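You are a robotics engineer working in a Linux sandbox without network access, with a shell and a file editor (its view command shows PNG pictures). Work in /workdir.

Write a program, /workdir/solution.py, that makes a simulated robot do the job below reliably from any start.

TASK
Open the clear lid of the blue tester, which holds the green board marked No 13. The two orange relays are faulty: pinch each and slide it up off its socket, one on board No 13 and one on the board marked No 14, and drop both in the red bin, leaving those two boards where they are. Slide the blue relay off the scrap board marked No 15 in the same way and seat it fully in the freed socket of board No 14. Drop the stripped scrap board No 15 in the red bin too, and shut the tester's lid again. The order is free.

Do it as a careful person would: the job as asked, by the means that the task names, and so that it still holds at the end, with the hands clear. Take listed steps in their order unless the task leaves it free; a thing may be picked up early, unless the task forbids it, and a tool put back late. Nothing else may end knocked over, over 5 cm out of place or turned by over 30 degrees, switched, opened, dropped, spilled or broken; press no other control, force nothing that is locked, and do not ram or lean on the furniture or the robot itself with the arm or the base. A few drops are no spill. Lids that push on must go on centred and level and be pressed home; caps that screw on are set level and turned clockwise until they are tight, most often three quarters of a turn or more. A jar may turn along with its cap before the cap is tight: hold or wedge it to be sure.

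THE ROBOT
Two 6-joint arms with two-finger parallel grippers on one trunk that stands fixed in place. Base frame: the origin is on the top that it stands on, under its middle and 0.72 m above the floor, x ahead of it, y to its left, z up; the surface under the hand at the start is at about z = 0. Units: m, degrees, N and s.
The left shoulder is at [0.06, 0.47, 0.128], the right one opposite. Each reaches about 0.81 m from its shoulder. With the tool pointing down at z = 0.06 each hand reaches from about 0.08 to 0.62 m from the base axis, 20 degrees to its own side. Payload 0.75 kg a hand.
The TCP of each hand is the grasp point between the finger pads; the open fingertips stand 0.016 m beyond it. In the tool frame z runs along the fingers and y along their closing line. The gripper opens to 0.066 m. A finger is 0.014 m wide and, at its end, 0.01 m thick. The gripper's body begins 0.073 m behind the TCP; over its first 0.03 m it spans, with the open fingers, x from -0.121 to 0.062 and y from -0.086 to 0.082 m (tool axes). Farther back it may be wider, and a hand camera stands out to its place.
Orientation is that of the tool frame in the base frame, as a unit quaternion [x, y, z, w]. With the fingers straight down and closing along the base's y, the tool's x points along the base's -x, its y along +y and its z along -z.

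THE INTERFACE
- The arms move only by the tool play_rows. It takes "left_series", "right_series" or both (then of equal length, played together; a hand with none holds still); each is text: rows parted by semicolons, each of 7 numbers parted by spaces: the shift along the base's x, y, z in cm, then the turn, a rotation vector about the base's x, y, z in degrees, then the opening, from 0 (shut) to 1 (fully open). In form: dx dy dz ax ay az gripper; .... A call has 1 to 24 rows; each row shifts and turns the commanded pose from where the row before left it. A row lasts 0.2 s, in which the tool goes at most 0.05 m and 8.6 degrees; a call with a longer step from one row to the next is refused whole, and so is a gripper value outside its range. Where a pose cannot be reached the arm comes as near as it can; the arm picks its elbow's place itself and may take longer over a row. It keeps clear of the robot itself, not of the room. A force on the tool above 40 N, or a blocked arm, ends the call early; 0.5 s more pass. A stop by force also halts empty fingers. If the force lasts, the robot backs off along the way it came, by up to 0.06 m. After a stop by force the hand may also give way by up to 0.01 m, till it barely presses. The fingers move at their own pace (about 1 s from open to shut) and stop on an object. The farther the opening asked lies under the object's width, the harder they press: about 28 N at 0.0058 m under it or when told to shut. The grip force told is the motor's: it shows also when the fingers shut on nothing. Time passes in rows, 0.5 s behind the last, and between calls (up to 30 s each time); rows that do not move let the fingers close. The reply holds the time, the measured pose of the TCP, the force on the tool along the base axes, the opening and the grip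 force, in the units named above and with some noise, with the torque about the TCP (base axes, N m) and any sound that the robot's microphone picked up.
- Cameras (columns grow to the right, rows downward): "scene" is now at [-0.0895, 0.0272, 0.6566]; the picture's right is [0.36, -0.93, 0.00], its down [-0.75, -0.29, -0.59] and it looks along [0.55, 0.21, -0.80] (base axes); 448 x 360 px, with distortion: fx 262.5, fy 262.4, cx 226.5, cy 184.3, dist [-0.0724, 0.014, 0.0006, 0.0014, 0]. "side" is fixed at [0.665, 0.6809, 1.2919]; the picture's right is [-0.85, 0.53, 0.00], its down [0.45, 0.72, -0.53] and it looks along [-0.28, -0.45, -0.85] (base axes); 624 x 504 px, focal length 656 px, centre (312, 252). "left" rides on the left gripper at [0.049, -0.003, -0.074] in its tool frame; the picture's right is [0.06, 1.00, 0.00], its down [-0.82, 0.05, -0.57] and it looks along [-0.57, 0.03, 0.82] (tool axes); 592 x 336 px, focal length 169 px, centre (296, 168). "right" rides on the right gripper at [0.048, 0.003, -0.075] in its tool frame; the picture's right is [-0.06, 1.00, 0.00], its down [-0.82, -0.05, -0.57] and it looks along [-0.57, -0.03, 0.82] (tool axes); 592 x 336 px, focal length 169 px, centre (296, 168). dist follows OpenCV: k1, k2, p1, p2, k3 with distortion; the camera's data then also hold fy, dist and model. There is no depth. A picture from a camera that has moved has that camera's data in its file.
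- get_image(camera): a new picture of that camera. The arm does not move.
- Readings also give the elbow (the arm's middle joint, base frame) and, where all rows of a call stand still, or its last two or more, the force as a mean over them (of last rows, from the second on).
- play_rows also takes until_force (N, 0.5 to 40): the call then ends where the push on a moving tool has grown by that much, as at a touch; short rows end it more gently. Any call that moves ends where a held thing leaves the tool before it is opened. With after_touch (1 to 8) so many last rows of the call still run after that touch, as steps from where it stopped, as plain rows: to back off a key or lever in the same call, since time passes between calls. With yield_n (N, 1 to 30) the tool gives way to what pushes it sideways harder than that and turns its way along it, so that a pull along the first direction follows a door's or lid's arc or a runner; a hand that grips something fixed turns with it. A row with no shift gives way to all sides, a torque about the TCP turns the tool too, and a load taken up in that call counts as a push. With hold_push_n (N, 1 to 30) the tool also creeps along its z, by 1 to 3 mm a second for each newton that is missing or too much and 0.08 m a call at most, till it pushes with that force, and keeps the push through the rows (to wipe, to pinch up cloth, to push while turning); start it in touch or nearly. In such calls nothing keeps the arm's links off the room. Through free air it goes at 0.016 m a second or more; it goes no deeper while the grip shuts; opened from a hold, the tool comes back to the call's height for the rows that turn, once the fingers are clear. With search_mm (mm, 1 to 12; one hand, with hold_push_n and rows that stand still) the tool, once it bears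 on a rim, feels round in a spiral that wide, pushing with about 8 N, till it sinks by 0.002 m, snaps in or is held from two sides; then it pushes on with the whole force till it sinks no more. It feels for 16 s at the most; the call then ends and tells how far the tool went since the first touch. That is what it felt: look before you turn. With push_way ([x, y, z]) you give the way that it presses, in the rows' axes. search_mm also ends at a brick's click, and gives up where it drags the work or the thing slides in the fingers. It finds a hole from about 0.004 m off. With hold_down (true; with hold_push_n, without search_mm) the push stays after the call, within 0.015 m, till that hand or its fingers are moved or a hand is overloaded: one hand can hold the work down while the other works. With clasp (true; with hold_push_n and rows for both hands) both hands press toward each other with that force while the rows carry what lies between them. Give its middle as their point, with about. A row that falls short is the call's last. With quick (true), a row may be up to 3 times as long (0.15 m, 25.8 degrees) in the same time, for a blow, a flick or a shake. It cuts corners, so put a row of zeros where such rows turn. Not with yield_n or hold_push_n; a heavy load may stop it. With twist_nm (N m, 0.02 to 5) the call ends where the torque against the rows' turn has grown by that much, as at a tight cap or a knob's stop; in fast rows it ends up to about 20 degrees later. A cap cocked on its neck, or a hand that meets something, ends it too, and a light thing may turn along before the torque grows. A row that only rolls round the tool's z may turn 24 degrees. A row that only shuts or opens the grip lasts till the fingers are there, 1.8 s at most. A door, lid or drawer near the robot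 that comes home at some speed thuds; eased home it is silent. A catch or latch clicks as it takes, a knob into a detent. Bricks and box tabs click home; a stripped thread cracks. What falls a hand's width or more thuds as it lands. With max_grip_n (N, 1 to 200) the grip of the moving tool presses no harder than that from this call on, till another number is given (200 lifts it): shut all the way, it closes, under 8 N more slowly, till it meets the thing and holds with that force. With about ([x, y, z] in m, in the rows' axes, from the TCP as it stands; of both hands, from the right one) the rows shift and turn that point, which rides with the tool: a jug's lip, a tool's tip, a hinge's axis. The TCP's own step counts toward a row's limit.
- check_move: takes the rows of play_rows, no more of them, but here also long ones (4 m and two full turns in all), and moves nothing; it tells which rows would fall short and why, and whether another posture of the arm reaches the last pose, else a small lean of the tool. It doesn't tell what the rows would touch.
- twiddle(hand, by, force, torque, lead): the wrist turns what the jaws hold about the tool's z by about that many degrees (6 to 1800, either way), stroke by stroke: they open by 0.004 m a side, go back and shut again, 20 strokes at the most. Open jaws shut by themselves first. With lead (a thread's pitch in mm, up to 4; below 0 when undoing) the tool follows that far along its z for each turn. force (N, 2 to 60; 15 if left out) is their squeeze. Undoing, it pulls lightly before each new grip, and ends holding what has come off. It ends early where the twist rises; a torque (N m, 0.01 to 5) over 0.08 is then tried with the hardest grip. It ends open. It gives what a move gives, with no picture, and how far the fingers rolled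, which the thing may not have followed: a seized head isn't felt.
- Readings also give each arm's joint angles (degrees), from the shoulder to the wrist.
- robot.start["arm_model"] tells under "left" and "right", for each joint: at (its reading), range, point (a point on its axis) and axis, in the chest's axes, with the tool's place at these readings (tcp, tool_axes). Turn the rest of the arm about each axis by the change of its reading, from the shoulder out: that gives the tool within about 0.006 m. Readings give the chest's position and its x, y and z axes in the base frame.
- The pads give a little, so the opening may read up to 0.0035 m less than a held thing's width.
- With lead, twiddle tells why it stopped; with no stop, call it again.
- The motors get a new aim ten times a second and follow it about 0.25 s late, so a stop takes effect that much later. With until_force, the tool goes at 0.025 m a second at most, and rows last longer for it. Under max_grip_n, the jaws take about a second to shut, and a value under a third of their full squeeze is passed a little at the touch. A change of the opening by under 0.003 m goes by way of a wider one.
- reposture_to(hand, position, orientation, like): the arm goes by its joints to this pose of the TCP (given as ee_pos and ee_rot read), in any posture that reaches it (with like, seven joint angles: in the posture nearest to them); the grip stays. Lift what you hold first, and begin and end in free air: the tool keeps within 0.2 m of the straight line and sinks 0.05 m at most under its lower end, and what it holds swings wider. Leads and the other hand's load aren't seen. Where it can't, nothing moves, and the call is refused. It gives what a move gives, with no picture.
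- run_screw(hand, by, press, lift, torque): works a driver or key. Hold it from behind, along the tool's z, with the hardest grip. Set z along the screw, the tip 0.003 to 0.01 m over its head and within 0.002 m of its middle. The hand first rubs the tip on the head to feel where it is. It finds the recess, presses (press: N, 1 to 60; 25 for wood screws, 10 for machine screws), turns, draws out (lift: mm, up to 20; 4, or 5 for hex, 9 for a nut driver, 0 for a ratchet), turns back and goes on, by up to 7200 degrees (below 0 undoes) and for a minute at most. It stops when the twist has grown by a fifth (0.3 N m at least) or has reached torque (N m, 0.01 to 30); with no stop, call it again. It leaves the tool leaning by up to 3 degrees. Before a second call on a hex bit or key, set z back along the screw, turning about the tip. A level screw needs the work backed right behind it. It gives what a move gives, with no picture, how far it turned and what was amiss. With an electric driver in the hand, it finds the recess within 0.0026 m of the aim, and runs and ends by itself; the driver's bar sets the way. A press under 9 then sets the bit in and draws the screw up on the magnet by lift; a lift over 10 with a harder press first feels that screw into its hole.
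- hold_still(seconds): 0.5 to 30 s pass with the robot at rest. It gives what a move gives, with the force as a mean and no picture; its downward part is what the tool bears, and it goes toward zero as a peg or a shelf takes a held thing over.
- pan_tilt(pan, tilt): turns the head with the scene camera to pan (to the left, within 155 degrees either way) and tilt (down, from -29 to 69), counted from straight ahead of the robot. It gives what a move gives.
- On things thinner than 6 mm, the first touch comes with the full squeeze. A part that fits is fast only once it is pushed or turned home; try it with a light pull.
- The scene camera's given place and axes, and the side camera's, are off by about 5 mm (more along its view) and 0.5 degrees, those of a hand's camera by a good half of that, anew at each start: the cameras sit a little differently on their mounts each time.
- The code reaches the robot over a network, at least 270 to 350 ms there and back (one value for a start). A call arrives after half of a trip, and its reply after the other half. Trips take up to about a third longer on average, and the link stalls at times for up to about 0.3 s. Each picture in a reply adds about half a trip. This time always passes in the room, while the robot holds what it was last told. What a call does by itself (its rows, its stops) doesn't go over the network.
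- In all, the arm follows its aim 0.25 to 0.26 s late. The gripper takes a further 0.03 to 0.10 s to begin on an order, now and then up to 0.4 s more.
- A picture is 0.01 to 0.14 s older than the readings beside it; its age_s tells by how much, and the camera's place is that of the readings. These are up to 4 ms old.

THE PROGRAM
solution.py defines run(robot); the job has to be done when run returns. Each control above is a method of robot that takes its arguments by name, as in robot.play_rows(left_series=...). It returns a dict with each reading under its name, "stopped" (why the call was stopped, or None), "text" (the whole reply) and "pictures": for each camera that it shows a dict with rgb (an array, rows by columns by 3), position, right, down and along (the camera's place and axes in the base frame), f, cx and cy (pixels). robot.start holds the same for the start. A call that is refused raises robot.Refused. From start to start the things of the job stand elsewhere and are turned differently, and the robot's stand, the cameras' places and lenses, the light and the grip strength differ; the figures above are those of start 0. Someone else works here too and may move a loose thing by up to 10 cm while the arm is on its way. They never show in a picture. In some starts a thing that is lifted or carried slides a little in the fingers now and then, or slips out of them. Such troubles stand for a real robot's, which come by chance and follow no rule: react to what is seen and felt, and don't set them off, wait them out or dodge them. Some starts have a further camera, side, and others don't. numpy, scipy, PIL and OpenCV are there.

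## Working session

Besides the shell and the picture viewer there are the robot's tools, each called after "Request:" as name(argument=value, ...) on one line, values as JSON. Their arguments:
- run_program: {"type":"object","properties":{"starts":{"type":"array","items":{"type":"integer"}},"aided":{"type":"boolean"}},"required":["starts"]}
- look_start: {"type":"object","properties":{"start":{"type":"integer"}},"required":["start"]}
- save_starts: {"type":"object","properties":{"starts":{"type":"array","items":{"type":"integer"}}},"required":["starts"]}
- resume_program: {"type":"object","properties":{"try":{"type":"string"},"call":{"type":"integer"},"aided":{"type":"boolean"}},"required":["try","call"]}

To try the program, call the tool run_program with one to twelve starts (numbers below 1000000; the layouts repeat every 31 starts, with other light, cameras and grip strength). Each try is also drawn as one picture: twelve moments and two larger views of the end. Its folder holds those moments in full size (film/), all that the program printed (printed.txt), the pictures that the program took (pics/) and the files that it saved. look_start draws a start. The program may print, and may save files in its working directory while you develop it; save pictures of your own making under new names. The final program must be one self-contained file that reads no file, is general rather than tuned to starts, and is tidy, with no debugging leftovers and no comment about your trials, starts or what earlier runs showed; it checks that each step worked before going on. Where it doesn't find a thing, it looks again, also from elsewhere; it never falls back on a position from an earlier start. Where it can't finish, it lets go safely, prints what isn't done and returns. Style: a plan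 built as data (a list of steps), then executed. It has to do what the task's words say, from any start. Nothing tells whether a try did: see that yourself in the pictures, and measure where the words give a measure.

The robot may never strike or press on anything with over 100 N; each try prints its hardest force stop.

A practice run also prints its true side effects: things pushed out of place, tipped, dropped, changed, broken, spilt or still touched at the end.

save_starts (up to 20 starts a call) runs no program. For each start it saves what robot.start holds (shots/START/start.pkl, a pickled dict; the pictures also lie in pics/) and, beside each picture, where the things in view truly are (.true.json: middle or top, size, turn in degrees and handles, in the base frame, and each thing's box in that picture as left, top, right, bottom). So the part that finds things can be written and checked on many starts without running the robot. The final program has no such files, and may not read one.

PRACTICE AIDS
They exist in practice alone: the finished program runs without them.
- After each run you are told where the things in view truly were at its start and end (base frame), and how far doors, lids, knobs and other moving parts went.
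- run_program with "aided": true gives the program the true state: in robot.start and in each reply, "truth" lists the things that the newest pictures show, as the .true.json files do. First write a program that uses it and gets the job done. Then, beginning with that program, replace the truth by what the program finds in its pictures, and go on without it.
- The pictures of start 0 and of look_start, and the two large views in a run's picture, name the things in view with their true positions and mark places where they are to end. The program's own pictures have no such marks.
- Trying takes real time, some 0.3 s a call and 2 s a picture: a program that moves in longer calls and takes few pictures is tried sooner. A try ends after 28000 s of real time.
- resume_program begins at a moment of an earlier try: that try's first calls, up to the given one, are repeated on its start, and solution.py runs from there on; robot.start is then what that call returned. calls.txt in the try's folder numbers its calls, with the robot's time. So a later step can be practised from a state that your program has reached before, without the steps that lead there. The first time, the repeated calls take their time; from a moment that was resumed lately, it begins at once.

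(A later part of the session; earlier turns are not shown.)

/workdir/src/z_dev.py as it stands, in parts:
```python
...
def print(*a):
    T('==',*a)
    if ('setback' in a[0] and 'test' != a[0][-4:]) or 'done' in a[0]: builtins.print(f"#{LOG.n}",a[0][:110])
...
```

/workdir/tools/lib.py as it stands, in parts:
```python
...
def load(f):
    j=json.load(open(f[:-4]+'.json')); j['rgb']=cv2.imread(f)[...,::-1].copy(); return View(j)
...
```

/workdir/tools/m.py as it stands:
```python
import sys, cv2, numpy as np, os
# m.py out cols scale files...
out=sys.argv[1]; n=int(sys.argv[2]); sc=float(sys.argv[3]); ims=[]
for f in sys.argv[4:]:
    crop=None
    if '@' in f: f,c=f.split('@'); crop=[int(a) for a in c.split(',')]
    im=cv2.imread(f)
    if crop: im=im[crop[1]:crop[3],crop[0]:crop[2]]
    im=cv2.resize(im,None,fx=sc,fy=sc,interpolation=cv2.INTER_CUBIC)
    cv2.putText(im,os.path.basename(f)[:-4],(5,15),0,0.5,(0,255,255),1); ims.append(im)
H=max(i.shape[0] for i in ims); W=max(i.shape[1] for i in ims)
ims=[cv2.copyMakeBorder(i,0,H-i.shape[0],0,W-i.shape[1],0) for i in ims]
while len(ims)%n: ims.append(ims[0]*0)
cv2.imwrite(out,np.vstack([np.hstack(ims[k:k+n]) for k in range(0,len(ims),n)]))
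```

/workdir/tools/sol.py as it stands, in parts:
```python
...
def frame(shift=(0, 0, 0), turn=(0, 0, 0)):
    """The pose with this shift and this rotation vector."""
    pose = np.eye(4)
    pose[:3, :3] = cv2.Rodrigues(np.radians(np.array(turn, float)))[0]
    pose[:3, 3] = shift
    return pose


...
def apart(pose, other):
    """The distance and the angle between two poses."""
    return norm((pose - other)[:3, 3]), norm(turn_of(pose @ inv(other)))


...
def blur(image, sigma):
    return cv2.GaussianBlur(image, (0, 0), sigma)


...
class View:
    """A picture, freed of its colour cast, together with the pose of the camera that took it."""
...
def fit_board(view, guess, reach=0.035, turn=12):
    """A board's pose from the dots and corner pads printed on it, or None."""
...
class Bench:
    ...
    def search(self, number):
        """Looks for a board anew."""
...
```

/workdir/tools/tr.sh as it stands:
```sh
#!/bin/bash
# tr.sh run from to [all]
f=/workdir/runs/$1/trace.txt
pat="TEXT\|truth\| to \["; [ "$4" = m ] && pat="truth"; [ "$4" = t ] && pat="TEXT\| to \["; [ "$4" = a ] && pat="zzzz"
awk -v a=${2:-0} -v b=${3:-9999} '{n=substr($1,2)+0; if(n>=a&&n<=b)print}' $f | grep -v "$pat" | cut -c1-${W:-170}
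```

```bash
cd /workdir && W=150 tools/tr.sh 023_start66 236 258 m | grep -v "board \|label" | head -40; for r in runs/019_* runs/023_* runs/018_*; do echo -n "$r: "; grep -c " foot " $r/trace.txt | tr '\n' ' '; grep " foot " $r/trace.txt | tail -3 | cut -d' ' -f3- | sed 's/ *foot //' | tr '\n' '|'; echo; done
```

```text
#236 t550     foot [ 0.2 -0.2  8.8] off 0.3 high 8.9
#237 t555  to [225.4 251.8  33.8] lean 1 err [-0.5  0.3  1.9][-0.4 -0.1 -0.1] op 30.8
#238 t555     foot [-0.8  0.7  5.3] off 0.9 high 5.8
#239 t559  to [225.2 251.3  39. ] lean 2 err [ 0.  -0.6 -0.3][0.2 0.2 0.2] op 31.1
#240 t559     foot [0.2 0.3 7.7] off 0.4 high 7.8
#241 t564  to [225.  250.6  33.7] lean 2 err [ 1.4 -1.6  2.6][-0.3 -0.3  0.2] op 31.1
#242 t564     foot [ 1.1 -1.7  5.7] off 1.8 high 5.9
#243 t568  to [225.5 250.6  39.1] lean 2 err [1.8 0.1 0.2][-0.2 -0.3  0.1] op 31.1
#244 t568     foot [ 1.6 -0.3  8.8] off 1.7 high 9.0
#245 t572  to [225.8 250.8  39. ] lean 1 err [-1.5  0.5  0.6][0.2 0.1 0.1] op 31.1
#246 t572     foot [-1.6  0.7  8.8] off 1.6 high 9.0
#247 t576  to [225.8 250.7  39. ] lean 1 err [-0.3  0.1  0.8][ 0.  -0.1  0.1] op 31.1
#248 t576     foot [-0.1 -0.2  8.8] off 0.2 high 8.8
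#249 t580  to [225.3 251.8  33.7] lean 1 err [0.5 0.7 0.2][-0.1 -0.1  0.2] op 31.1
#250 t580     foot [0.2 1.5 3.2] off 1.7 high 3.3
#251 t587  to [225.7 250.9  27.7] lean 1 err [ 0.1 -0.   2.9][-0.2 -0.4 -0.1] op 31.1
#252 t589  to [225.8 250.9  30.6] lean 2 err [ 0.4 -0.1  0.2][ 0.  -0.  -0.1] op 31.1
#254 t593  to [225.4 251.4  60.9] lean 2 err [ 0.7 -0.8  0.3][-0.   0.1 -0. ] op 50.8
#255 t596  to [223.1 251.6  76.6] lean 0 err [ 1.5  1.4 -0.5][-0.1 -0.3  0.2] op 50.8
#256 t596     foot [ 0.6  1.4 -0.3] off 1.4 high 0.4
#258 t603  to [224.6 252.5 190. ] lean 0 err [-0.4  0.4  0.9][-0. -0. -0.] op 50.8
runs/019_start43: 7 [-0.6 -1.2  3.2] off 1.3 high 3.3|[ 0.2 -1.5  0.4] off 1.6 high 0.9|[ 1.4 -0.4 -1.5] off 1.6 high -0.9|
runs/019_start48: 16 [-0.9  0.4  3.6] off 1.0 high 3.8|[ 0.  -0.7 -0.2] off 0.8 high -0.0|[-0.2 -0.9 -0.1] off 1.0 high 0.2|
runs/019_start49: 7 [-0.3  0.6  3.2] off 0.6 high 3.3|[ 0.1 -0.4  0.2] off 0.5 high 0.3|[-0.1 -1.2  0.1] off 1.4 high 0.6|
runs/019_start50: 8 [ 0.7 -0.8  3.8] off 0.8 high 3.8|[-1.  -0.  -0.1] off 1.1 high 0.3|[-0.7 -0.2 -0.3] off 0.7 high -0.0|
runs/019_start51: 14 [-0.1 -0.3  4. ] off 0.4 high 4.1|[ 0.4 -0.8  0.7] off 0.9 high 0.9|[ 0.5 -0.7  0.7] off 0.8 high 0.7|
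runs/019_start52: 6 [-0.7  1.   2.4] off 1.2 high 2.5|[-0.  -0.8  0.2] off 0.9 high 0.6|[ 1.  -0.6 -0.7] off 1.0 high -0.4|
runs/019_start53: 5 [-0.6  0.8  3.4] off 0.8 high 3.4|[ 0.1 -0.4 -0. ] off 0.5 high 0.2|[ 0.4 -0.5 -0.6] off 0.6 high -0.4|
runs/019_start54: 12 [-0.4  1.1  2.2] off 1.1 high 2.5|[ 0.4 -0.9  0.1] off 1.0 high 0.3|[ 0.6 -1.3 -0.1] off 1.4 high 0.5|
runs/019_start55: 6 [-0.  -0.2  3.7] off 0.3 high 3.7|[ 0.9 -0.8 -0.9] off 0.9 high -0.2|[-0.4 -1.1  0.2] off 1.2 high 0.4|
runs/019_start56: 5 [ 0.1 -0.   2.8] off 0.1 high 2.8|[ 0.5 -0.3 -0.3] off 0.6 high -0.1|[ 0.8  0.7 -0.6] off 1.0 high 0.3|
runs/019_start57: 5 [-0.4  0.6  3.2] off 0.7 high 3.3|[-0.6  0.3 -0.1] off 0.6 high 0.0|[-0.2  0.3 -0.5] off 0.5 high -0.3|
runs/019_start58: 15 [0.  0.1 3.7] off 0.2 high 3.8|[ 1.  -1.  -0.3] off 1.1 high -0.1|[ 1.4 -0.6 -0.4] off 1.4 high 0.1|
runs/023_start59: 8 [-0.1  0.3  2.3] off 0.4 high 2.4|[ 1.  -1.3  0.2] off 1.4 high 0.4|[ 1.8 -0.1 -0.8] off 1.9 high -0.1|
runs/023_start60: 5 [0.2 1.  3.4] off 1.0 high 3.5|[ 0.4 -0.8 -0.1] off 0.9 high -0.0|[ 0.4 -1.4 -0.1] off 1.5 high 0.3|
runs/023_start61: 5 [-0.  -0.6  3.2] off 0.8 high 3.3|[ 0.6 -0.   0. ] off 0.7 high 0.5|[ 0.8  0.  -0.2] off 0.8 high 0.4|
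runs/023_start62: 9 [ 1.  -1.   4.1] off 1.0 high 4.2|[-1.2 -1.1  0.2] off 1.3 high 0.6|[-0.9 -0.8 -0.2] off 1.0 high -0.1|
runs/023_start63: 5 [0.6 0.1 2.3] off 0.6 high 2.3|[ 1.1 -0.8 -0.4] off 1.2 high -0.3|[ 0.9 -0.4 -0.3] off 1.0 high 0.1|
runs/023_start64: 7 [ 0.6 -0.1  2.6] off 0.6 high 2.7|[-0.4 -0.3  0.2] off 0.4 high 0.6|[-0.  -0.5 -0.5] off 0.6 high -0.3|
runs/023_start65: 5 [0.9 0.3 2.8] off 0.9 high 2.8|[ 1.4 -0.4 -0.2] off 1.4 high 0.1|[ 1.6  0.3 -0.6] off 1.6 high 0.0|
runs/023_start66: 59 [0.2 1.5 3.2] off 1.7 high 3.3|[ 0.6  1.4 -0.3] off 1.4 high 0.4|[ 0.7  1.3 -0.3] off 1.3 high 0.5|
runs/023_start67: 5 [-0.1  0.1  2.2] off 0.2 high 2.3|[ 1.  -1.  -0.2] off 1.1 high -0.1|[ 1.3 -1.  -0.3] off 1.3 high 0.0|
runs/023_start68: 5 [-0.2  0.2  3.4] off 0.3 high 3.5|[ 0.2 -0.5 -0. ] off 0.6 high 0.0|[ 0.6 -0.3 -0.2] off 0.7 high 0.1|
runs/023_start69: 8 [0.1 0.3 3. ] off 0.4 high 3.0|[ 0.7 -0.5  0. ] off 0.8 high 0.0|[ 1.1 -0.2 -0.7] off 1.2 high -0.5|
runs/023_start70: 5 [0.7 0.5 2.8] off 0.7 high 2.9|[-0.  -0.   0.3] off 0.2 high 0.5|[ 1.2  0.4 -0.7] off 1.3 high 0.1|
runs/018_start40: 13 [0.1 0.6 3.5] off 0.6 high 3.5|[ 0.9 -0.8 -0.3] off 0.9 high -0.2|[ 0.6 -0.7 -0.4] off 0.7 high -0.2|
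runs/018_start41: 18 [0.2 1.1 2.7] off 1.1 high 2.7|[ 0.8 -0.1 -0.8] off 0.9 high -0.4|[ 0.5  0.2 -0.5] off 0.5 high -0.1|
runs/018_start42: 5 [0.1 0.4 2.2] off 0.4 high 2.3|[ 0.5 -0.4  0.2] off 0.5 high 0.3|[ 0.1 -0.5  0.6] off 0.5 high 0.9|
runs/018_start43: 18 [ 0.4 -0.3  8.6] off 0.4 high 8.7|[0.2 0.4 3.8] off 0.4 high 4.0|[ 1.5  0.3 -0.4] off 1.5 high 0.4|
runs/018_start44: 8 [0.5 0.1 3.9] off 0.5 high 3.9|[ 0.8 -0.3  0.1] off 0.8 high 0.3|[ 1.4  0.3 -0.7] off 1.5 high 0.1|
runs/018_start45: 6 [ 0.3 -0.8  3.6] off 0.8 high 3.6|[-0.7 -0.7  0.4] off 0.7 high 0.5|[ 0.1 -0.2 -0.9] off 0.3 high -0.5|
runs/018_start46: 9 [ 1.2 -0.8  4.4] off 1.3 high 4.5|[ 0.3  0.4 -0.5] off 0.5 high -0.1|[ 0.2  0.8 -0.7] off 0.8 high -0.5|
runs/018_start47: 12 [-0.1  0.7  3.9] off 0.7 high 4.0|[0.3 0.1 0.2] off 0.3 high 0.4|[ 0.8  0.1 -0.6] off 0.8 high -0.3|
```

```bash
cd /workdir && W=150 tools/tr.sh 023_start66 118 146 m | grep "board \|label\|foot"; grep mount runs/023_start*/trace.txt | cut -c1-150; ls runs/023_start66/pics | sed -n 25,45p | tr '\n' ' '; ls runs/023_start62/pics | tr '\n' ' ' | cut -c1-700
```

```text
#121 t302 == seat the blue relay on board No 14
#125 t312     board 69 [ 1.4 -0.6 -0.2][-0.5 -0.1  0. ]
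#127 t315     board 59 [0.  0.1 0.5][ 0.  0. -0.]
#133 t329     board 62 [-1.6  1.3 -0.5][-0.1 -0.   0.2]
#135 t335     board 71 [-0.5 -0.6 -0.1][ 0.1  0.  -0. ]
#135 t335     label [ 0.9  0.5 -0.1][ 0.9 -0.6 -0.1]
#135 t335     foot [ 3.3  0.  31.3] off 3.4 high 31.7
#137 t340     board 61 [ 0.3 -0.2 -0. ][-0.2  0.1 -0.1]
#137 t340     label [-0. -0. -0.][-0.1  0.   0. ]
#137 t340     foot [-1.3 -1.   8.5] off 1.4 high 8.6
#139 t344     board 64 [-0.2  0.1 -0. ][ 0.1 -0.1  0. ]
#139 t344     label [ 0. -0.  0.][-0.1 -0.1 -0. ]
#139 t344     foot [ 0.2 -1.2 11. ] off 1.2 high 11.3
#141 t348     board 63 [-0.   0.1  0.3][ 0.1  0.1 -0. ]
#141 t348     label [-0.   0.1 -0. ][0.2 0.  0. ]
#141 t348     foot [ 0.4 -0.8  8.7] off 0.8 high 8.7
#143 t351     board 62 [ 0.  -0.1 -0.1][-0. -0. -0.]
#143 t351     label [ 0. -0.  0.][-0.1 -0.  -0. ]
#143 t351     foot [ 1.8 -2.6  5.7] off 2.6 high 5.8
#145 t356     board 60 [0.3 0.1 0. ][-0.1  0.  -0. ]
#145 t356     label [ 0. -0. -0.][-0. -0. -0.]
#145 t356     foot [-0.2 -0.9  8. ] off 1.1 high 8.1
runs/023_start59/trace.txt:#15 t49     mount [ 52.4  -4.  -76.5][-28.1 -26.4  83.6] 0.6074074074074074
runs/023_start60/trace.txt:#13 t39     mount [ 48.2  -3.9 -73.2][-28.2 -26.6  83.6] 0.6438356164383562
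runs/023_start61/trace.txt:#13 t41     mount [ 50.   -2.4 -78.4][-28.1 -26.3  83.7] 0.6518518518518519
runs/023_start62/trace.txt:#13 t35     mount [ 45.5  -1.9 -71.4][-28.1 -26.5  83.5] 0.5986842105263158
runs/023_start63/trace.txt:#15 t30     mount [ 47.2  -3.2 -72.9][-28.  -26.4  83.7] 0.6216216216216216
runs/023_start64/trace.txt:#15 t29     mount [ 48.3  -0.4 -70.8][-27.8 -26.4  83.7] 0.609271523178808
runs/023_start65/trace.txt:#15 t50     mount [ 50.8  -4.8 -73.6][-28.1 -26.4  83.5] 0.6433566433566433
runs/023_start66/trace.txt:#13 t35     mount [ 46.6  -3.5 -68.9][-27.9 -26.5  83.7] 0.6387096774193548
runs/023_start67/trace.txt:#13 t34     mount [ 43.3  -4.  -72.1][-28.1 -26.4  83.6] 0.6405228758169934
runs/023_start68/trace.txt:#13 t31     mount [ 48.1  -2.9 -73.3][-28.1 -26.4  83.5] 0.5821917808219178
runs/023_start69/trace.txt:#13 t30     mount [ 48.2  -4.2 -75.9][-28.1 -26.5  83.7] 0.6312056737588653
runs/023_start70/trace.txt:#13 t30     mount [ 51.6  -4.2 -80.4][-28.2 -26.4  83.6] 0.6356589147286822
037_left.json 037_left.png 044_left.json 044_left.png 047_left.json 047_left.png 058_left.json 058_left.png 059_scene.json 059_scene.png 063_scene.json 063_scene.png 064_left.json 064_left.png 069_left.json 069_left.png 071_left.json 071_left.png 079_left.json 079_left.png 091_left.json 000_left.json 000_left.png 000_right.json 000_right.png 000_scene.json 000_scene.png 000_side.json 000_side.png 004_scene.json 004_scene.png 006_left.json 006_left.png 009_scene.json 009_scene.png 011_left.json 011_left.png 014_left.json 014_left.png 015_left.json 015_left.png 016_scene.json 016_scene.png 022_left.json 022_left.png 034_left.json 034_left.png 041_left.json 041_left.png 044_left.json 044_left.png 053_left.json 053_left.png 054_scene.json 054_scene.png 058_scene.json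 058_scene.png 059_left.json 059_left.png 064_left.json 064_left.png 066_left.json 066_left.png 074_left.json 074_left.png 091_left.json 091_left.png 093_left.json 093_left.png 096_left.json 096_left.png 106_left.js
```

```bash
cd /workdir && W=150 tools/tr.sh 023_start62 0 56 m | grep -v "see_bin\|watch\|area"; for r in runs/019_* runs/023_*; do echo -n "${r:5}: "; grep " to \[.*op [6-9]\.[0-9]$" $r/trace.txt | awk 'NR%2==0' | sed 's/.*err //; s/ op.*//' | tr '\n' '|'; echo; done
```

```text
#0 t0 == find the boards and the bin
#3 t4  to [269.4 320.6 360.7] lean 0 err [-0.2  0.1  0.1][0.1 0.1 0. ] op 66.2
#5 t8  to [225. 120. 210.] lean 0 err [0.4 2.3 1.8][ 0.1 -0.   0.2] op 66.2
#6 t8     board 77 [205.  140.1  -0.4][-2.1  2.1 -2.2]
#7 t14  to [225.4 122.3 212.1] lean 3 err [ 0.2 -0.7  0.8][-0.1 -0.1 -0. ] op 66.2
#9 t19  to [360. 415. 210.] lean 0 err [-2.2  0.6  1.1][ 0.1 -0.3 -0.2] op 66.2
#10 t19     board 12 None
#10 t19     board 0 None
#10 t19     board 69 [395.5 411.4  55.8][-1.7 -2.9 -2.3]
#11 t35  to [355. 135. 210.] lean 0 err [-1.4  0.4  2.7][-0.2 -0.1  0. ] op 66.2
#12 t35     board 58 [368.1 150.4  -0.9][ 1.2  2.6 -2.5]
#13 t35     mount [ 45.5  -1.9 -71.4][-28.1 -26.5  83.5] 0.5986842105263158
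#14 t35 == open the tester's lid
#16 t47  to [357.7 417.4 287. ] lean 0 err [ 1.5 -0.9 -0.2][-0.  -0.1 -0.3] op 66.2
#18 t52  to [308.1 419.4 193.8] lean 15 err [0.9 0.3 1.4][-0.1 -0.2  0. ] op 24.1
#19 t52     board 68 [ 1.7 -0.5 -2.3][1.3 0.3 0.3]
#19 t52     lid -0.5
#20 t56  to [325.6 414.7 134.6] lean 15 err [ 0.3 -0.   0.3][-0.1 -0.1 -0.1] op 24.1
#23 t65  to [505.4 408.6 223.6] lean 5 err [ 0.9  7.9 -1. ][ 0.6  0.2 -0.2] op 7.5
#24 t69  to [521.5 408.1 219.2] lean 7 err [ 2.2  9.  -1.6][ 0.6 -0.1  0.1] op 7.5
#26 t73  to [528.9 407.8 278.7] lean 1 err [ 3.  -3.8 -6.7][-0.4  0.6 -0.3] op 23.6
#27 t75  to [528.9 407.8 278.7] lean 1 err [ 2.4 -1.9 -7.9][ 0.2  0.8 -0. ] op 23.6
#28 t75     board 54 [ 2.2 12.8 -2.6][-0.9 -0.6 -1.6]
#28 t75     lid 84.0
#29 t80  to [360.2 430.6 287. ] lean 0 err [ 0.9 -0.5  0.5][-0.   0.  -0.2] op 23.6
#29 t80 == drop the relay of board No 13 in the bin
#31 t87  to [355.5 483.  131.3] lean 38 err [-1.3 -0.7  1.4][-0.5 -0.1  0.1] op 23.6
#33 t89     board 61 [1.8 0.7 1. ][ 2.7 -1.1  3.8]
#34 t93  to [374.  477.5 103.8] lean 38 err [-0.5 -1.3 -1.4][-0.2  0.2  0. ] op 55.8
#35 t93     board 54 [-1.6 -0.5 -0.8][0.  0.5 0. ]
#36 t97  to [388.2 477.1  84.1] lean 38 err [-1.7 -1.  -1.4][-0.1  0.5  0.1] op 55.8
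#37 t99  to [388.2 477.1  84.1] lean 38 err [-0.2 -0.  -0.8][ 0.1  0.2 -0. ] op 55.8
#39 t102  to [388.  477.3  87.4] lean 38 err [-0.1  0.7  2.2][ 0.1 -0.3 -0.1] op 31.0
#40 t104  to [388.  477.3  92.4] lean 38 err [-1.8 -0.8  0.2][-0.3 -0.2 -0.2] op 31.0
#41 t108  to [388.  477.3 123.4] lean 38 err [ 0.1 -0.4 -0.5][-0.1 -0.1 -0. ] op 31.0
#42 t108     board 50 [-0.6 -1.3 -0.3][-0.2  0.1 -0.6]
#45 t121  to [277.7 -40.5 190. ] lean 8 err [ 0.4 -0.9  1.3][-0.1  0.1  0.3] op 31.0
#48 t125  to [260.9 -35.8 110. ] lean 0 err [ 0.1  0.4 -4.2][ 0.3  0.  -0. ] op 31.0
#50 t132  to [279.8  -8.1 200. ] lean 2 err [  0.9  -1.9 -12.2][ 1.2  0.4 -0. ] op 43.0
#52 t136  to [208.3   7.4 200. ] lean 0 err [  2.7  -0.9 -10.1][1.  0.2 0.1] op 43.0
#53 t136 == shut the tester's lid
#56 t147  to [359.5 425.  287. ] lean 0 err [-1.1  0.4  0.9][ 0.3 -0.5 -0.3] op 43.0
019_start43: [ 1.  10.4 -1.3][0.3 0.2 1.2]|[ 1.  -2.5  2. ][-0.2 -0.7 -0.7]|
019_start48: [ 0.4  1.6 -0.6][ 0.2 -0.1 -0.4]|[ 0.9 -7.1  1.4][-1.1 -0.5  0.3]|
019_start49: [ -1.6 -10.8   0.4][-1.1  0.3 -0.9]|[1.5 7.5 3.5][ 1.  -0.6  0.8]|
019_start50: [ -1.4 -13.3   0.6][-0.9  0.2 -0.9]|[ 4.4 12.5  1.4][ 1.9 -1.   0.8]|
019_start51: [ 0.6  3.5 -0.7][0.3 0.1 0.9]|[ 7.7  5.2 12.3][ 1.1 -2.7 -0.1]|
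019_start52: [0.6 6.6 3.1][ 0.3 -0.4 -0.5]|[ 3.9 -8.7  5.3][-2.  -1.   0.8]|
019_start53: [ 0.8  1.9 -3.4][ 0.3  0.4 -0. ]|[ 1.1 -1.9  2.2][-0.4 -0.7 -0.3]|
019_start54: [-1.1 -4.6 -2.2][-0.1  0.3 -0.2]|[5.3 8.2 3.4][ 1.1 -1.  -0.1]|
019_start55: [ 0.4 -1.4 -1.6][-0.1  0.2 -0.2]|[1.  1.4 4.4][ 0.3 -0.5  0.1]|
019_start56: [ 0.4 -5.1 -1.3][-0.2  0.1 -0.5]|[2.6 4.6 2.8][ 0.5 -0.5  0.5]|
019_start57: [ -0.8 -10.6   5.8][-1.  -0.8 -1.7]|[2.6 2.7 0.5][-0.2 -0.7  1.1]|
019_start58: [ 1.2  6.3 -0.4][ 0.3 -0.2  0.3]|[ 2.6 -5.7  3.9][-0.9 -0.9 -0.7]|
023_start59: [-0.8 -1.4 -2.2][-0.2  0.6 -0.1]|[3.  3.1 5.5][ 0.4 -1.  -0.5]|
023_start60: [ 1.2  2.6 -0.6][ 0.1 -0.  -0.2]|[ 2.5 -7.9  2.3][-1.4 -0.5  0.3]|
023_start61: [-0.7 -3.8 -1.3][-0.3  0.5 -0.1]|[1.5 3.8 3.2][ 0.4 -0.9  0.1]|
023_start62: [ 2.2  9.  -1.6][ 0.6 -0.1  0.1]|[  2.1 -12.3   4.4][-2.2 -0.4  0.3]|[1.3 1.1 3. ][-0.1 -0.8  0.6]|
023_start63: [ 0.5  1.4 -1.8][0.4 0.1 0. ]|[2.9 1.  4.4][ 0.1 -1.  -0.4]|
023_start64: [-0.7  0.2 -1.4][-0.   0.2  0.2]|[6.9 2.4 6. ][ 0.3 -1.8 -0.3]|
023_start65: [ 0.1 -6.8 -0.7][-0.6  0.2 -0.6]|[0.9 4.9 5.9][ 0.8 -1.   0.5]|
023_start66: [-0.3 -1.3 -1.1][-0.1  0.3  0.1]|[2.3 0.1 2.6][ 0.1 -0.8 -0.1]|
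023_start67: [ 0.7  6.8 -0.9][0.8 0.2 0.5]|[ 3.6 -2.3  5.2][-0.2 -1.  -0.9]|
023_start68: [-0.6 -5.4 -1.5][-0.3  0.2 -0.3]|[ 6.9 10.3  3.5][ 2.  -1.5 -0.1]|
023_start69: [ 0.8 10.3 -1.8][0.8 0.4 0.6]|[ 2.5 -8.8  4.2][-1.2 -0.8 -0.8]|
023_start70: [ 1.5 -3.5 -1.4][-0.2  0.2 -0.1]|[4.8 2.  7.2][ 0.2 -2.  -0.1]|
```

```bash
cd /workdir && ls runs/023_start70/pics | grep png | sed -n 18,34p | tr '\n' ' '; W=200 tools/tr.sh 023_start70 14 44 m | grep -v "see_bin\|watch\|area"
```

```text
067_left.png 071_left.png 073_left.png 082_scene.png 086_scene.png 087_left.png 092_left.png 094_left.png 101_left.png 104_scene.png 106_left.png 115_left.png 117_left.png 119_left.png 130_left.png 136_left.png 138_left.png #14 t30 == open the tester's lid
#16 t42  to [364.8 472.8 287. ] lean 0 err [ 0.8  0.  -0.3][ 0.1 -0.  -0.3] op 65.9
#18 t46  to [315.2 471.9 193.8] lean 15 err [ 0.9 -0.5  0.2][-0.1 -0.   0.2] op 23.8
#19 t46     board 57 [-3.6  4.2  7.6][ 2.4 -0.3 -0.1]
#19 t46     lid 0.0
#20 t51  to [326.4 470.9 135.9] lean 15 err [-0.1  0.1  1.2][-0.   0.1 -0.2] op 23.8
#23 t60  to [505.6 474.1 223.6] lean 5 err [-0.8 -3.1 -0.7][-0.2  0.3 -0. ] op 7.8
#24 t64  to [521.8 474.4 219.2] lean 7 err [ 1.5 -3.5 -1.4][-0.2  0.2 -0.1] op 7.8
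#26 t68  to [529.1 474.5 278.7] lean 1 err [ 1.5  0.8 -2.9][ 0.2  0.4 -0.2] op 23.6
#27 t70  to [529.1 474.5 278.7] lean 1 err [ 2.4 -0.2 -2.7][-0.   0.2  0.1] op 23.6
#28 t70     board 26 [-1.5 -5.5 -1.7][ 0.2 -0.   0.6]
#28 t70     lid 84.0
#29 t74  to [358.7 465.  287. ] lean 0 err [-0.5 -1.8 -1.1][-0.1 -0.2  0.2] op 23.6
#29 t74 == drop the relay of board No 13 in the bin
#31 t82  to [349.3 516.7 131.3] lean 38 err [-0.9  0.4  3. ][ 0.3 -0.4 -0.3] op 23.6
#33 t83     board 52 [1.4 5.  3.9][-0.4  0.2 -0.8]
#34 t87  to [373.2 523.2 103.8] lean 38 err [-1.5  0.4 -1.9][0.  0.2 0.2] op 55.8
#35 t87     board 40 [-0.7  0.1 -0.6][0.1 0.3 0.1]
#36 t90  to [388.1 523.5  84.1] lean 38 err [-1.8  0.1 -0.9][ 0.1  0.3 -0. ] op 55.8
#37 t93  to [388.1 523.5  84.1] lean 38 err [ 0.4 -0.1 -0. ][ 0.  -0.2 -0.2] op 55.8
#39 t96  to [388.5 523.9  88.1] lean 38 err [-1.   1.4  0.4][ 0.3 -0.1  0.1] op 31.0
#40 t98  to [388.5 523.9  93.1] lean 38 err [ 0.3  0.  -0.2][-0.  -0.3  0.1] op 31.0
#41 t102 TEXT ['stopped in row 15 (left hand): the held thing left the tool; the commanded pose is now the measured one']
#41 t102 ==   setback: stopped in row 15 (left hand): the held thing left the tool; the commanded pose is now the measured one
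#44 t107  to [351.  523.  171.8] lean 38 err [0.4 1.6 2.9][ 0.1 -0.3  0. ] op 23.8
```

```bash
cd /workdir && ls runs/023_start70/pics | grep png | tr '\n' ' '; p=runs/023_start70/pics; tools/py tools/m.py view/a.png 2 1.1 $p/073_left.png $p/082_scene.png $p/086_scene.png $p/087_left.png $p/092_left.png $p/094_left.png; sed -n 76,95p runs/023_start70/calls.txt | tr '\n' '|'
```

```text
000_left.png 000_right.png 000_scene.png 000_side.png 004_scene.png 006_left.png 009_left.png 012_scene.png 014_left.png 015_left.png 017_scene.png 023_left.png 035_left.png 042_left.png 045_left.png 062_scene.png 064_left.png 067_left.png 071_left.png 073_left.png 082_scene.png 086_scene.png 087_left.png 092_left.png 094_left.png 101_left.png 104_scene.png 106_left.png 115_left.png 117_left.png 119_left.png 130_left.png 136_left.png 138_left.png 145_left.png 146_scene.png 149_scene.png 150_left.png 154_left.png 156_left.png 161_left.png 163_left.png 171_left.png 173_left.png 176_left.png 178_left.png 184_left.png 188_scene.png 190_left.png 192_left.png 197_left.png 199_left.png 207_scene.png 210_scene.png 211_left.png 217_left.png 219_left.png 223_left.png 76 176.5 s play_rows|77 179.7 s play_rows|78 181.1 s play_rows|79 184.5 s play_rows|80 184.8 s get_image|81 188.0 s play_rows|82 188.3 s get_image|83 194.0 s play_rows|84 194.3 s get_image|85 202.5 s play_rows|86 204.9 s play_rows|87 206.0 s reposture_to|88 211.3 s play_rows|89 212.9 s play_rows|90 216.3 s play_rows|91 216.6 s get_image|92 221.4 s play_rows|93 221.7 s get_image|94 225.8 s play_rows|95 226.1 s get_image|
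```

View /workdir/view/a.png

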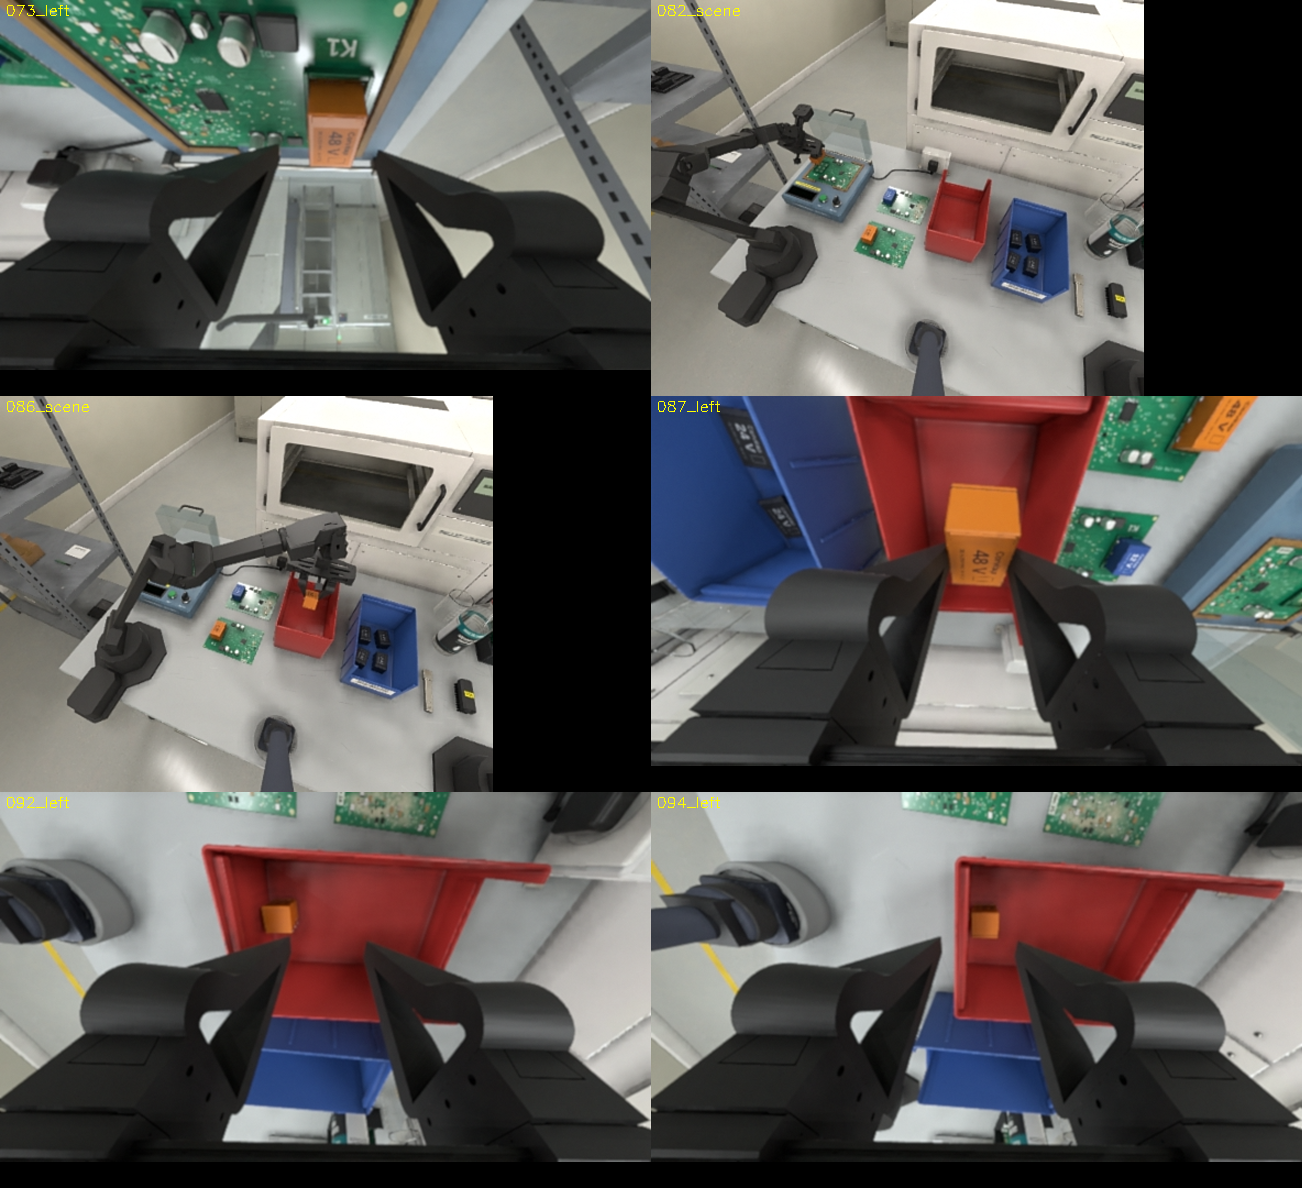

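```bash
cd /workdir && p=runs/023_start70/pics; tools/py tools/m.py view/a.png 2 1.0 $p/101_left.png $p/104_scene.png $p/106_left.png $p/115_left.png
```

```text
(no output)
```

View /workdir/view/a.png

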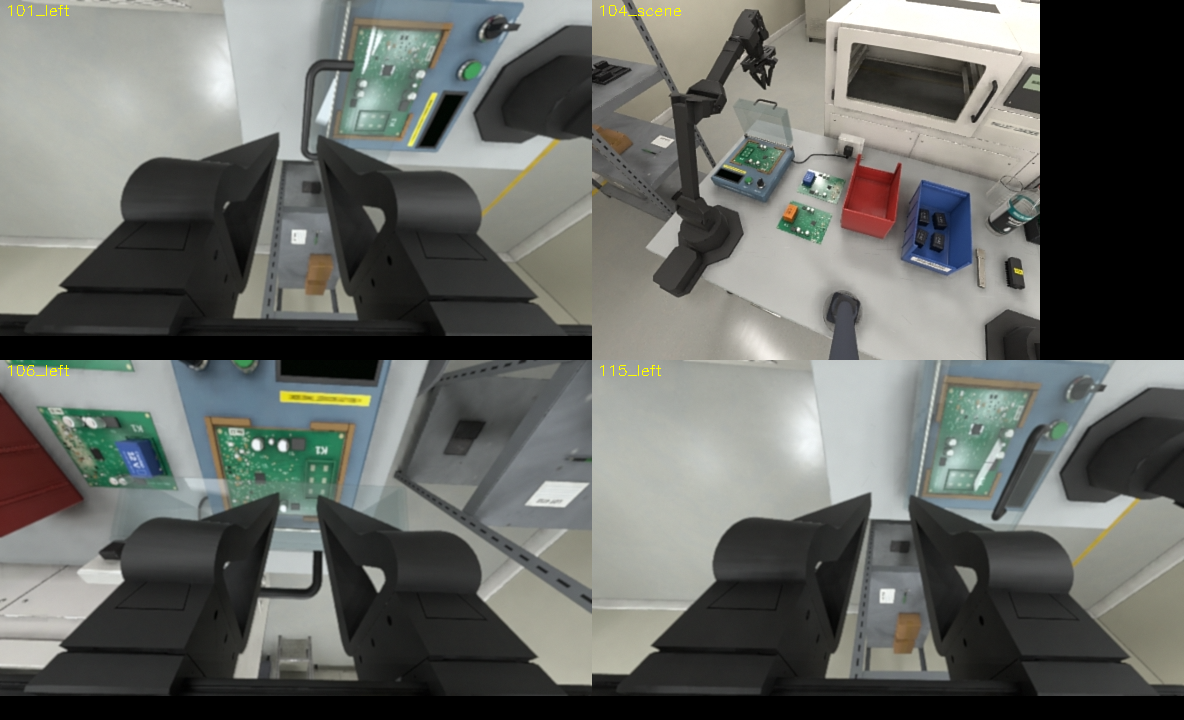

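```bash
cd /workdir && for r in runs/018_* runs/019_* runs/023_*; do echo -n "${r:5}: "; grep -B1 "   lid " $r/trace.txt | grep "board" | awk '{printf "%s ",$4}'; echo -n " | min all: "; grep "    board [0-9]* \[" $r/trace.txt | awk '{print $4}' | sort -n | head -3 | tr '\n' ' '; grep -c "board [0-9]* None" $r/trace.txt; done
```

```text
018_start40: 68 58 54 67  | min all: 51 53 54 4
018_start41: 64 56 46 67  | min all: 44 46 47 2
018_start42: 60 46 45 62  | min all: 43 44 45 2
018_start43: 70 62 49 67  | min all: 48 49 51 2
018_start44: 71 62 58 70  | min all: 50 53 56 2
018_start45: 71 61 54 71  | min all: 51 52 54 2
018_start46: 65 56 62 65  | min all: 48 54 54 1
018_start47: 71 61 50 68  | min all: 45 46 50 1
019_start43: 70 65 52 68  | min all: 47 48 52 2
019_start48: 67 61 54 68  | min all: 52 52 54 2
019_start49: 72 52 56 69  | min all: 52 53 53 2
019_start50: 68 65 66 68  | min all: 49 51 52 4
019_start51: 64 46 40 63  | min all: 39 40 40 1
019_start52: 64 59 62 60  | min all: 45 53 54 2
019_start53: 70 59 60 74  | min all: 52 53 53 1
019_start54: 71 59 51 71  | min all: 47 51 52 1
019_start55: 65 45 45 65  | min all: 40 42 45 1
019_start56: 64 44 40 63  | min all: 40 43 43 1
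019_start57: 66 60 64 66  | min all: 51 51 53 2
019_start58: 71 62 61 74  | min all: 35 48 51 1
023_start59: 68 57 55 70  | min all: 50 55 55 3
023_start60: 72 54 59 68  | min all: 48 51 54 3
023_start61: 68 60 62 71  | min all: 51 53 57 2
023_start62: 68 54 62 53 73 66 68  | min all: 44 50 51 3
023_start63: 60 52 41 62  | min all: 41 46 46 1
023_start64: 68 62 57 68  | min all: 48 51 51 1
023_start65: 69 62 65 73  | min all: 54 56 57 5
023_start66: 69 65 62 69  | min all: 45 51 54 1
023_start67: 66 65 58 68  | min all: 44 48 50 1
023_start68: 63 47 44 60  | min all: 36 39 44 1
023_start69: 70 58 57 65  | min all: 45 50 56 1
023_start70: 57 26 32 45 40 51  | min all: 26 32 35 5
```

```bash
cd /workdir && ls shots | wc -l; cat tools/lib.py; cat > /tmp/sharp.py <<'E'
import glob,cv2,numpy as np,re
seen={}
for f in sorted(glob.glob('/workdir/shots/*/pics/*left.png'))+sorted(glob.glob('/workdir/runs/0[12]*/pics/000_left.png')):
    n=int(re.search(r'(?:shots/|start)(\d+)/',f).group(1))
    if n in seen: continue
    g=cv2.imread(f).astype(np.float32).mean(-1)
    a=np.hypot(cv2.Sobel(g,-1,1,0),cv2.Sobel(g,-1,0,1)); b=cv2.GaussianBlur(g,(0,0),1.5); b=np.hypot(cv2.Sobel(b,-1,1,0),cv2.Sobel(b,-1,0,1))
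    roi=(slice(130,250),slice(150,450))
    m=b[roi]>np.percentile(b[roi],97)
    noise=np.median(np.abs(g-cv2.medianBlur(g,3))[260:330,20:120])
    seen[n]=(round(float(np.median(a[roi][m]/b[roi][m])),2),round(float((g-cv2.GaussianBlur(g,(0,0),2))[290:330,60:120].std()),1),int(np.median(g[:120])))
print(len(seen)); print(sorted((v,k) for k,v in seen.items()))
E
python3 /tmp/sharp.py; grep -h "board [0-9]* None" runs/01[89]_*/trace.txt runs/02*/trace.txt | awk '{print $4}' | sort -n | uniq -c | tr '\n' ' '
```

```text
40
import sys,json,glob,cv2,numpy as np
sys.path.insert(0,'/workdir/tools')
from sol import *
np.set_printoptions(precision=1,suppress=True,linewidth=200)
def load(f):
    j=json.load(open(f[:-4]+'.json')); j['rgb']=cv2.imread(f)[...,::-1].copy(); return View(j)
def draw(view,solids,sc=3,col=(255,0,255),im=None):
    if im is None: im=cv2.resize(view.rgb[...,::-1].astype(np.uint8),None,fx=sc,fy=sc,interpolation=cv2.INTER_CUBIC)
    for s in solids:
        p=(view.project(s)+0.5)*sc-0.5
        for a in range(8):
            for b in (1,2,4):
                if not a&b: cv2.line(im,tuple(np.int32(p[a]*16)),tuple(np.int32(p[a|b]*16)),col,1,cv2.LINE_AA,4)
    return im
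def box(lo,hi): lo=np.array(lo); hi=np.array(hi); return (lo+hi)/2+CORNERS*(hi-lo)/2
71
[((1.52, 2.7, 117), 70), ((1.54, 0.6, 114), 51), ((1.55, 1.8, 121), 15), ((1.56, 1.5, 105), 68), ((1.56, 1.8, 129), 55), ((1.57, 1.8, 108), 63), ((1.57, 6.6, 133), 27), ((1.59, 1.2, 114), 42), ((1.59, 2.1, 150), 56), ((1.6, 1.2, 143), 19), ((1.61, 0.8, 119), 2), ((1.62, 0.7, 128), 3), ((1.63, 1.9, 129), 28), ((1.63, 2.0, 142), 21), ((1.63, 2.2, 123), 36), ((1.64, 1.8, 115), 25), ((1.64, 1.8, 118), 41), ((1.65, 2.1, 120), 34), ((1.66, 1.4, 115), 17), ((1.66, 2.0, 144), 39), ((1.67, 2.4, 153), 64), ((1.68, 2.2, 121), 23), ((1.68, 2.3, 126), 47), ((1.69, 1.7, 129), 12), ((1.7, 0.8, 145), 16), ((1.7, 2.4, 130), 22), ((1.71, 1.1, 134), 9), ((1.71, 1.6, 116), 49), ((1.73, 0.7, 120), 1), ((1.73, 1.7, 111), 48), ((1.75, 1.8, 143), 35), ((1.75, 2.4, 117), 20), ((1.76, 1.3, 105), 29), ((1.77, 2.8, 135), 62), ((1.77, 2.9, 116), 66), ((1.78, 1.3, 135), 57), ((1.78, 4.9, 127), 24), ((1.79, 0.7, 114), 11), ((1.8, 5.0, 135), 7), ((1.81, 1.8, 139), 69), ((1.82, 2.1, 107), 50), ((1.82, 2.2, 142), 43), ((1.82, 2.3, 125), 33), ((1.83, 2.5, 135), 52), ((1.84, 1.6, 112), 38), ((1.85, 0.8, 139), 14), ((1.86, 2.5, 123), 18), ((1.87, 5.3, 112), 40), ((1.89, 2.1, 121), 6), ((1.9, 2.6, 125), 65), ((1.92, 1.0, 141), 5), ((1.94, 1.0, 123), 32), ((1.95, 2.2, 123), 4), ((1.95, 2.5, 137), 31), ((1.96, 2.7, 125), 46), ((1.97, 2.0, 118), 0), ((1.98, 0.8, 124), 26), ((1.98, 2.9, 138), 10), ((2.03, 0.7, 111), 37), ((2.06, 1.7, 126), 61), ((2.07, 0.9, 141), 58), ((2.07, 3.4, 121), 8), ((2.08, 3.8, 119), 67), ((2.09, 1.0, 141), 59), ((2.09, 1.6, 124), 30), ((2.09, 2.2, 87), 60), ((2.14, 2.6, 105), 54), ((2.15, 2.1, 107), 13), ((2.17, 1.4, 137), 45), ((2.17, 2.2, 132), 44), ((2.22, 0.8, 107), 53)]
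     15 0       6 8      11 9      13 10      13 11      13 12       6 13       2 14       1 15       1 17       1 18       1 24 
```

```bash
cd /workdir && cat > /tmp/t2.py <<'E'
import sol,lib,sys
from lib import *
last={}
_m=sol.match_marks
def mm(*a):
    r=_m(*a); last['n']=r[1]; last['p']=r[0]; return r
sol.match_marks=mm
rng=np.random.default_rng(0)
P='/workdir/runs/023_start70/pics/'
B13=frame((0.39,0.47,0.052)); B14=frame((0.22,0.2,0)); B15=frame((0.38,0.2,0))
for name,g in (('023',B13),('035',B13),('101',B13),('115',B13),('117',B13),('119',B13),('045',B13),('171',B14),('173',B14),('197',B15),('199',B15)):
    f=P+name+'_left.png'; j=json.load(open(f[:-4]+'.json')); im=cv2.imread(f)[...,::-1].astype(np.float32)
    out=[]
    for bl,ns in ((0,0),(0,3),(0,5),(0.5,2),(0.7,4)):
        x=blur(im,bl) if bl else im
        j['rgb']=(x+rng.normal(0,ns,x.shape[:2])[...,None]*0.7+rng.normal(0,ns,x.shape)*0.7).clip(0,255).astype(np.uint8)
        v=View(j); sol.fit_board(v,g)
        if not out: ref=last['p']
        d=apart(last['p'],ref); out.append(f"{last['n']}({d[0]*1000:.1f},{d[1]:.1f})")
    print(name,*out)
E
time tools/py /tmp/t2.py
```

```text
023 57(0.0,0.0) 35(1.6,1.5) 29(0.1,1.6) 36(0.2,0.2) 20(2.5,1.2)
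035 28(0.0,0.0) 22(0.8,0.7) 15(0.4,2.1) 13(9.2,2.2) 14(46.5,8.8)
101 24(0.0,0.0) 15(1.0,0.7) 9(29.4,10.9) 9(39.4,8.4) 12(31.9,4.4)
115 33(0.0,0.0) 16(1.6,0.9) 13(4.1,0.3) 17(0.3,0.5) 12(37.4,10.1)
117 44(0.0,0.0) 24(0.4,0.3) 21(1.6,3.4) 23(1.3,2.7) 11(14.6,9.8)
119 40(0.0,0.0) 24(1.1,1.6) 13(0.2,0.7) 26(1.0,1.7) 12(30.1,13.0)
045 40(0.0,0.0) 41(0.0,0.0) 35(0.1,0.1) 37(0.0,0.0) 25(0.1,0.1)
171 25(0.0,0.0) 25(0.0,0.0) 25(0.0,0.0) 25(0.0,0.0) 25(0.0,0.0)
173 70(0.0,0.0) 68(0.1,0.1) 66(0.1,0.1) 66(0.0,0.0) 59(0.0,0.1)
197 60(0.0,0.0) 60(0.0,0.2) 56(0.1,0.2) 57(0.1,0.1) 43(0.3,0.5)
199 55(0.0,0.0) 53(0.1,0.2) 53(0.0,0.2) 55(0.1,0.0) 48(0.1,0.2)
real	1m2.880s
user	0m39.728s
sys	0m16.421s
```

```bash
cd /workdir && cat > /tmp/t3.py <<'E'
import glob,cv2,numpy as np,re,json
out=[]
for r in sorted(glob.glob('/workdir/runs/01[89]_*')+glob.glob('/workdir/runs/023_*')+glob.glob('/workdir/runs/01[5-7]_start27')+glob.glob('/workdir/runs/01[5-7]_start7')):
    fs=sorted(glob.glob(r+'/pics/*left.png'))
    for a,b in zip(fs,fs[1:]):
        if int(b.split('/')[-1][:3])-int(a.split('/')[-1][:3])==1:
            A,B=cv2.imread(a).astype(np.float32),cv2.imread(b).astype(np.float32)
            d=(A-B)[:130]
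            out.append((round(float(np.abs(d[...,2]).mean()),1),round(float(cv2.GaussianBlur(d[...,2],(0,0),1).std()),2),round(float(d.mean()),1),r.split('start')[1])); break
print(sorted(out))
E
python3 /tmp/t3.py
```

```text
[(2.0, 2.64, -0.0, '68'), (2.9, 4.37, -0.8, '42'), (4.0, 3.55, -2.5, '52'), (4.2, 4.69, 1.1, '60'), (4.3, 4.19, 3.0, '70'), (5.0, 6.26, -0.4, '53'), (5.2, 4.32, -3.0, '40'), (6.6, 3.94, 5.2, '51'), (6.9, 6.55, 4.5, '47'), (7.2, 4.18, 6.1, '41'), (7.2, 5.86, 4.8, '55'), (7.4, 7.34, 3.2, '46'), (7.8, 7.19, -1.6, '54'), (7.8, 7.23, 2.9, '59'), (8.5, 4.76, 6.1, '44'), (8.8, 4.68, 6.6, '45'), (8.8, 7.14, -6.0, '49'), (9.4, 4.64, -7.4, '62'), (9.4, 5.67, -6.5, '61'), (9.5, 7.89, 7.4, '64'), (9.9, 5.6, -7.3, '50'), (10.1, 8.97, 7.2, '66'), (11.1, 6.47, 8.3, '48'), (11.6, 8.85, 7.9, '58'), (12.3, 7.31, -9.5, '65'), (13.5, 7.69, 12.1, '69'), (14.5, 7.72, -12.2, '43'), (14.9, 8.57, -12.2, '43'), (16.1, 6.49, -14.5, '67'), (18.1, 8.0, -18.0, '56')]
```

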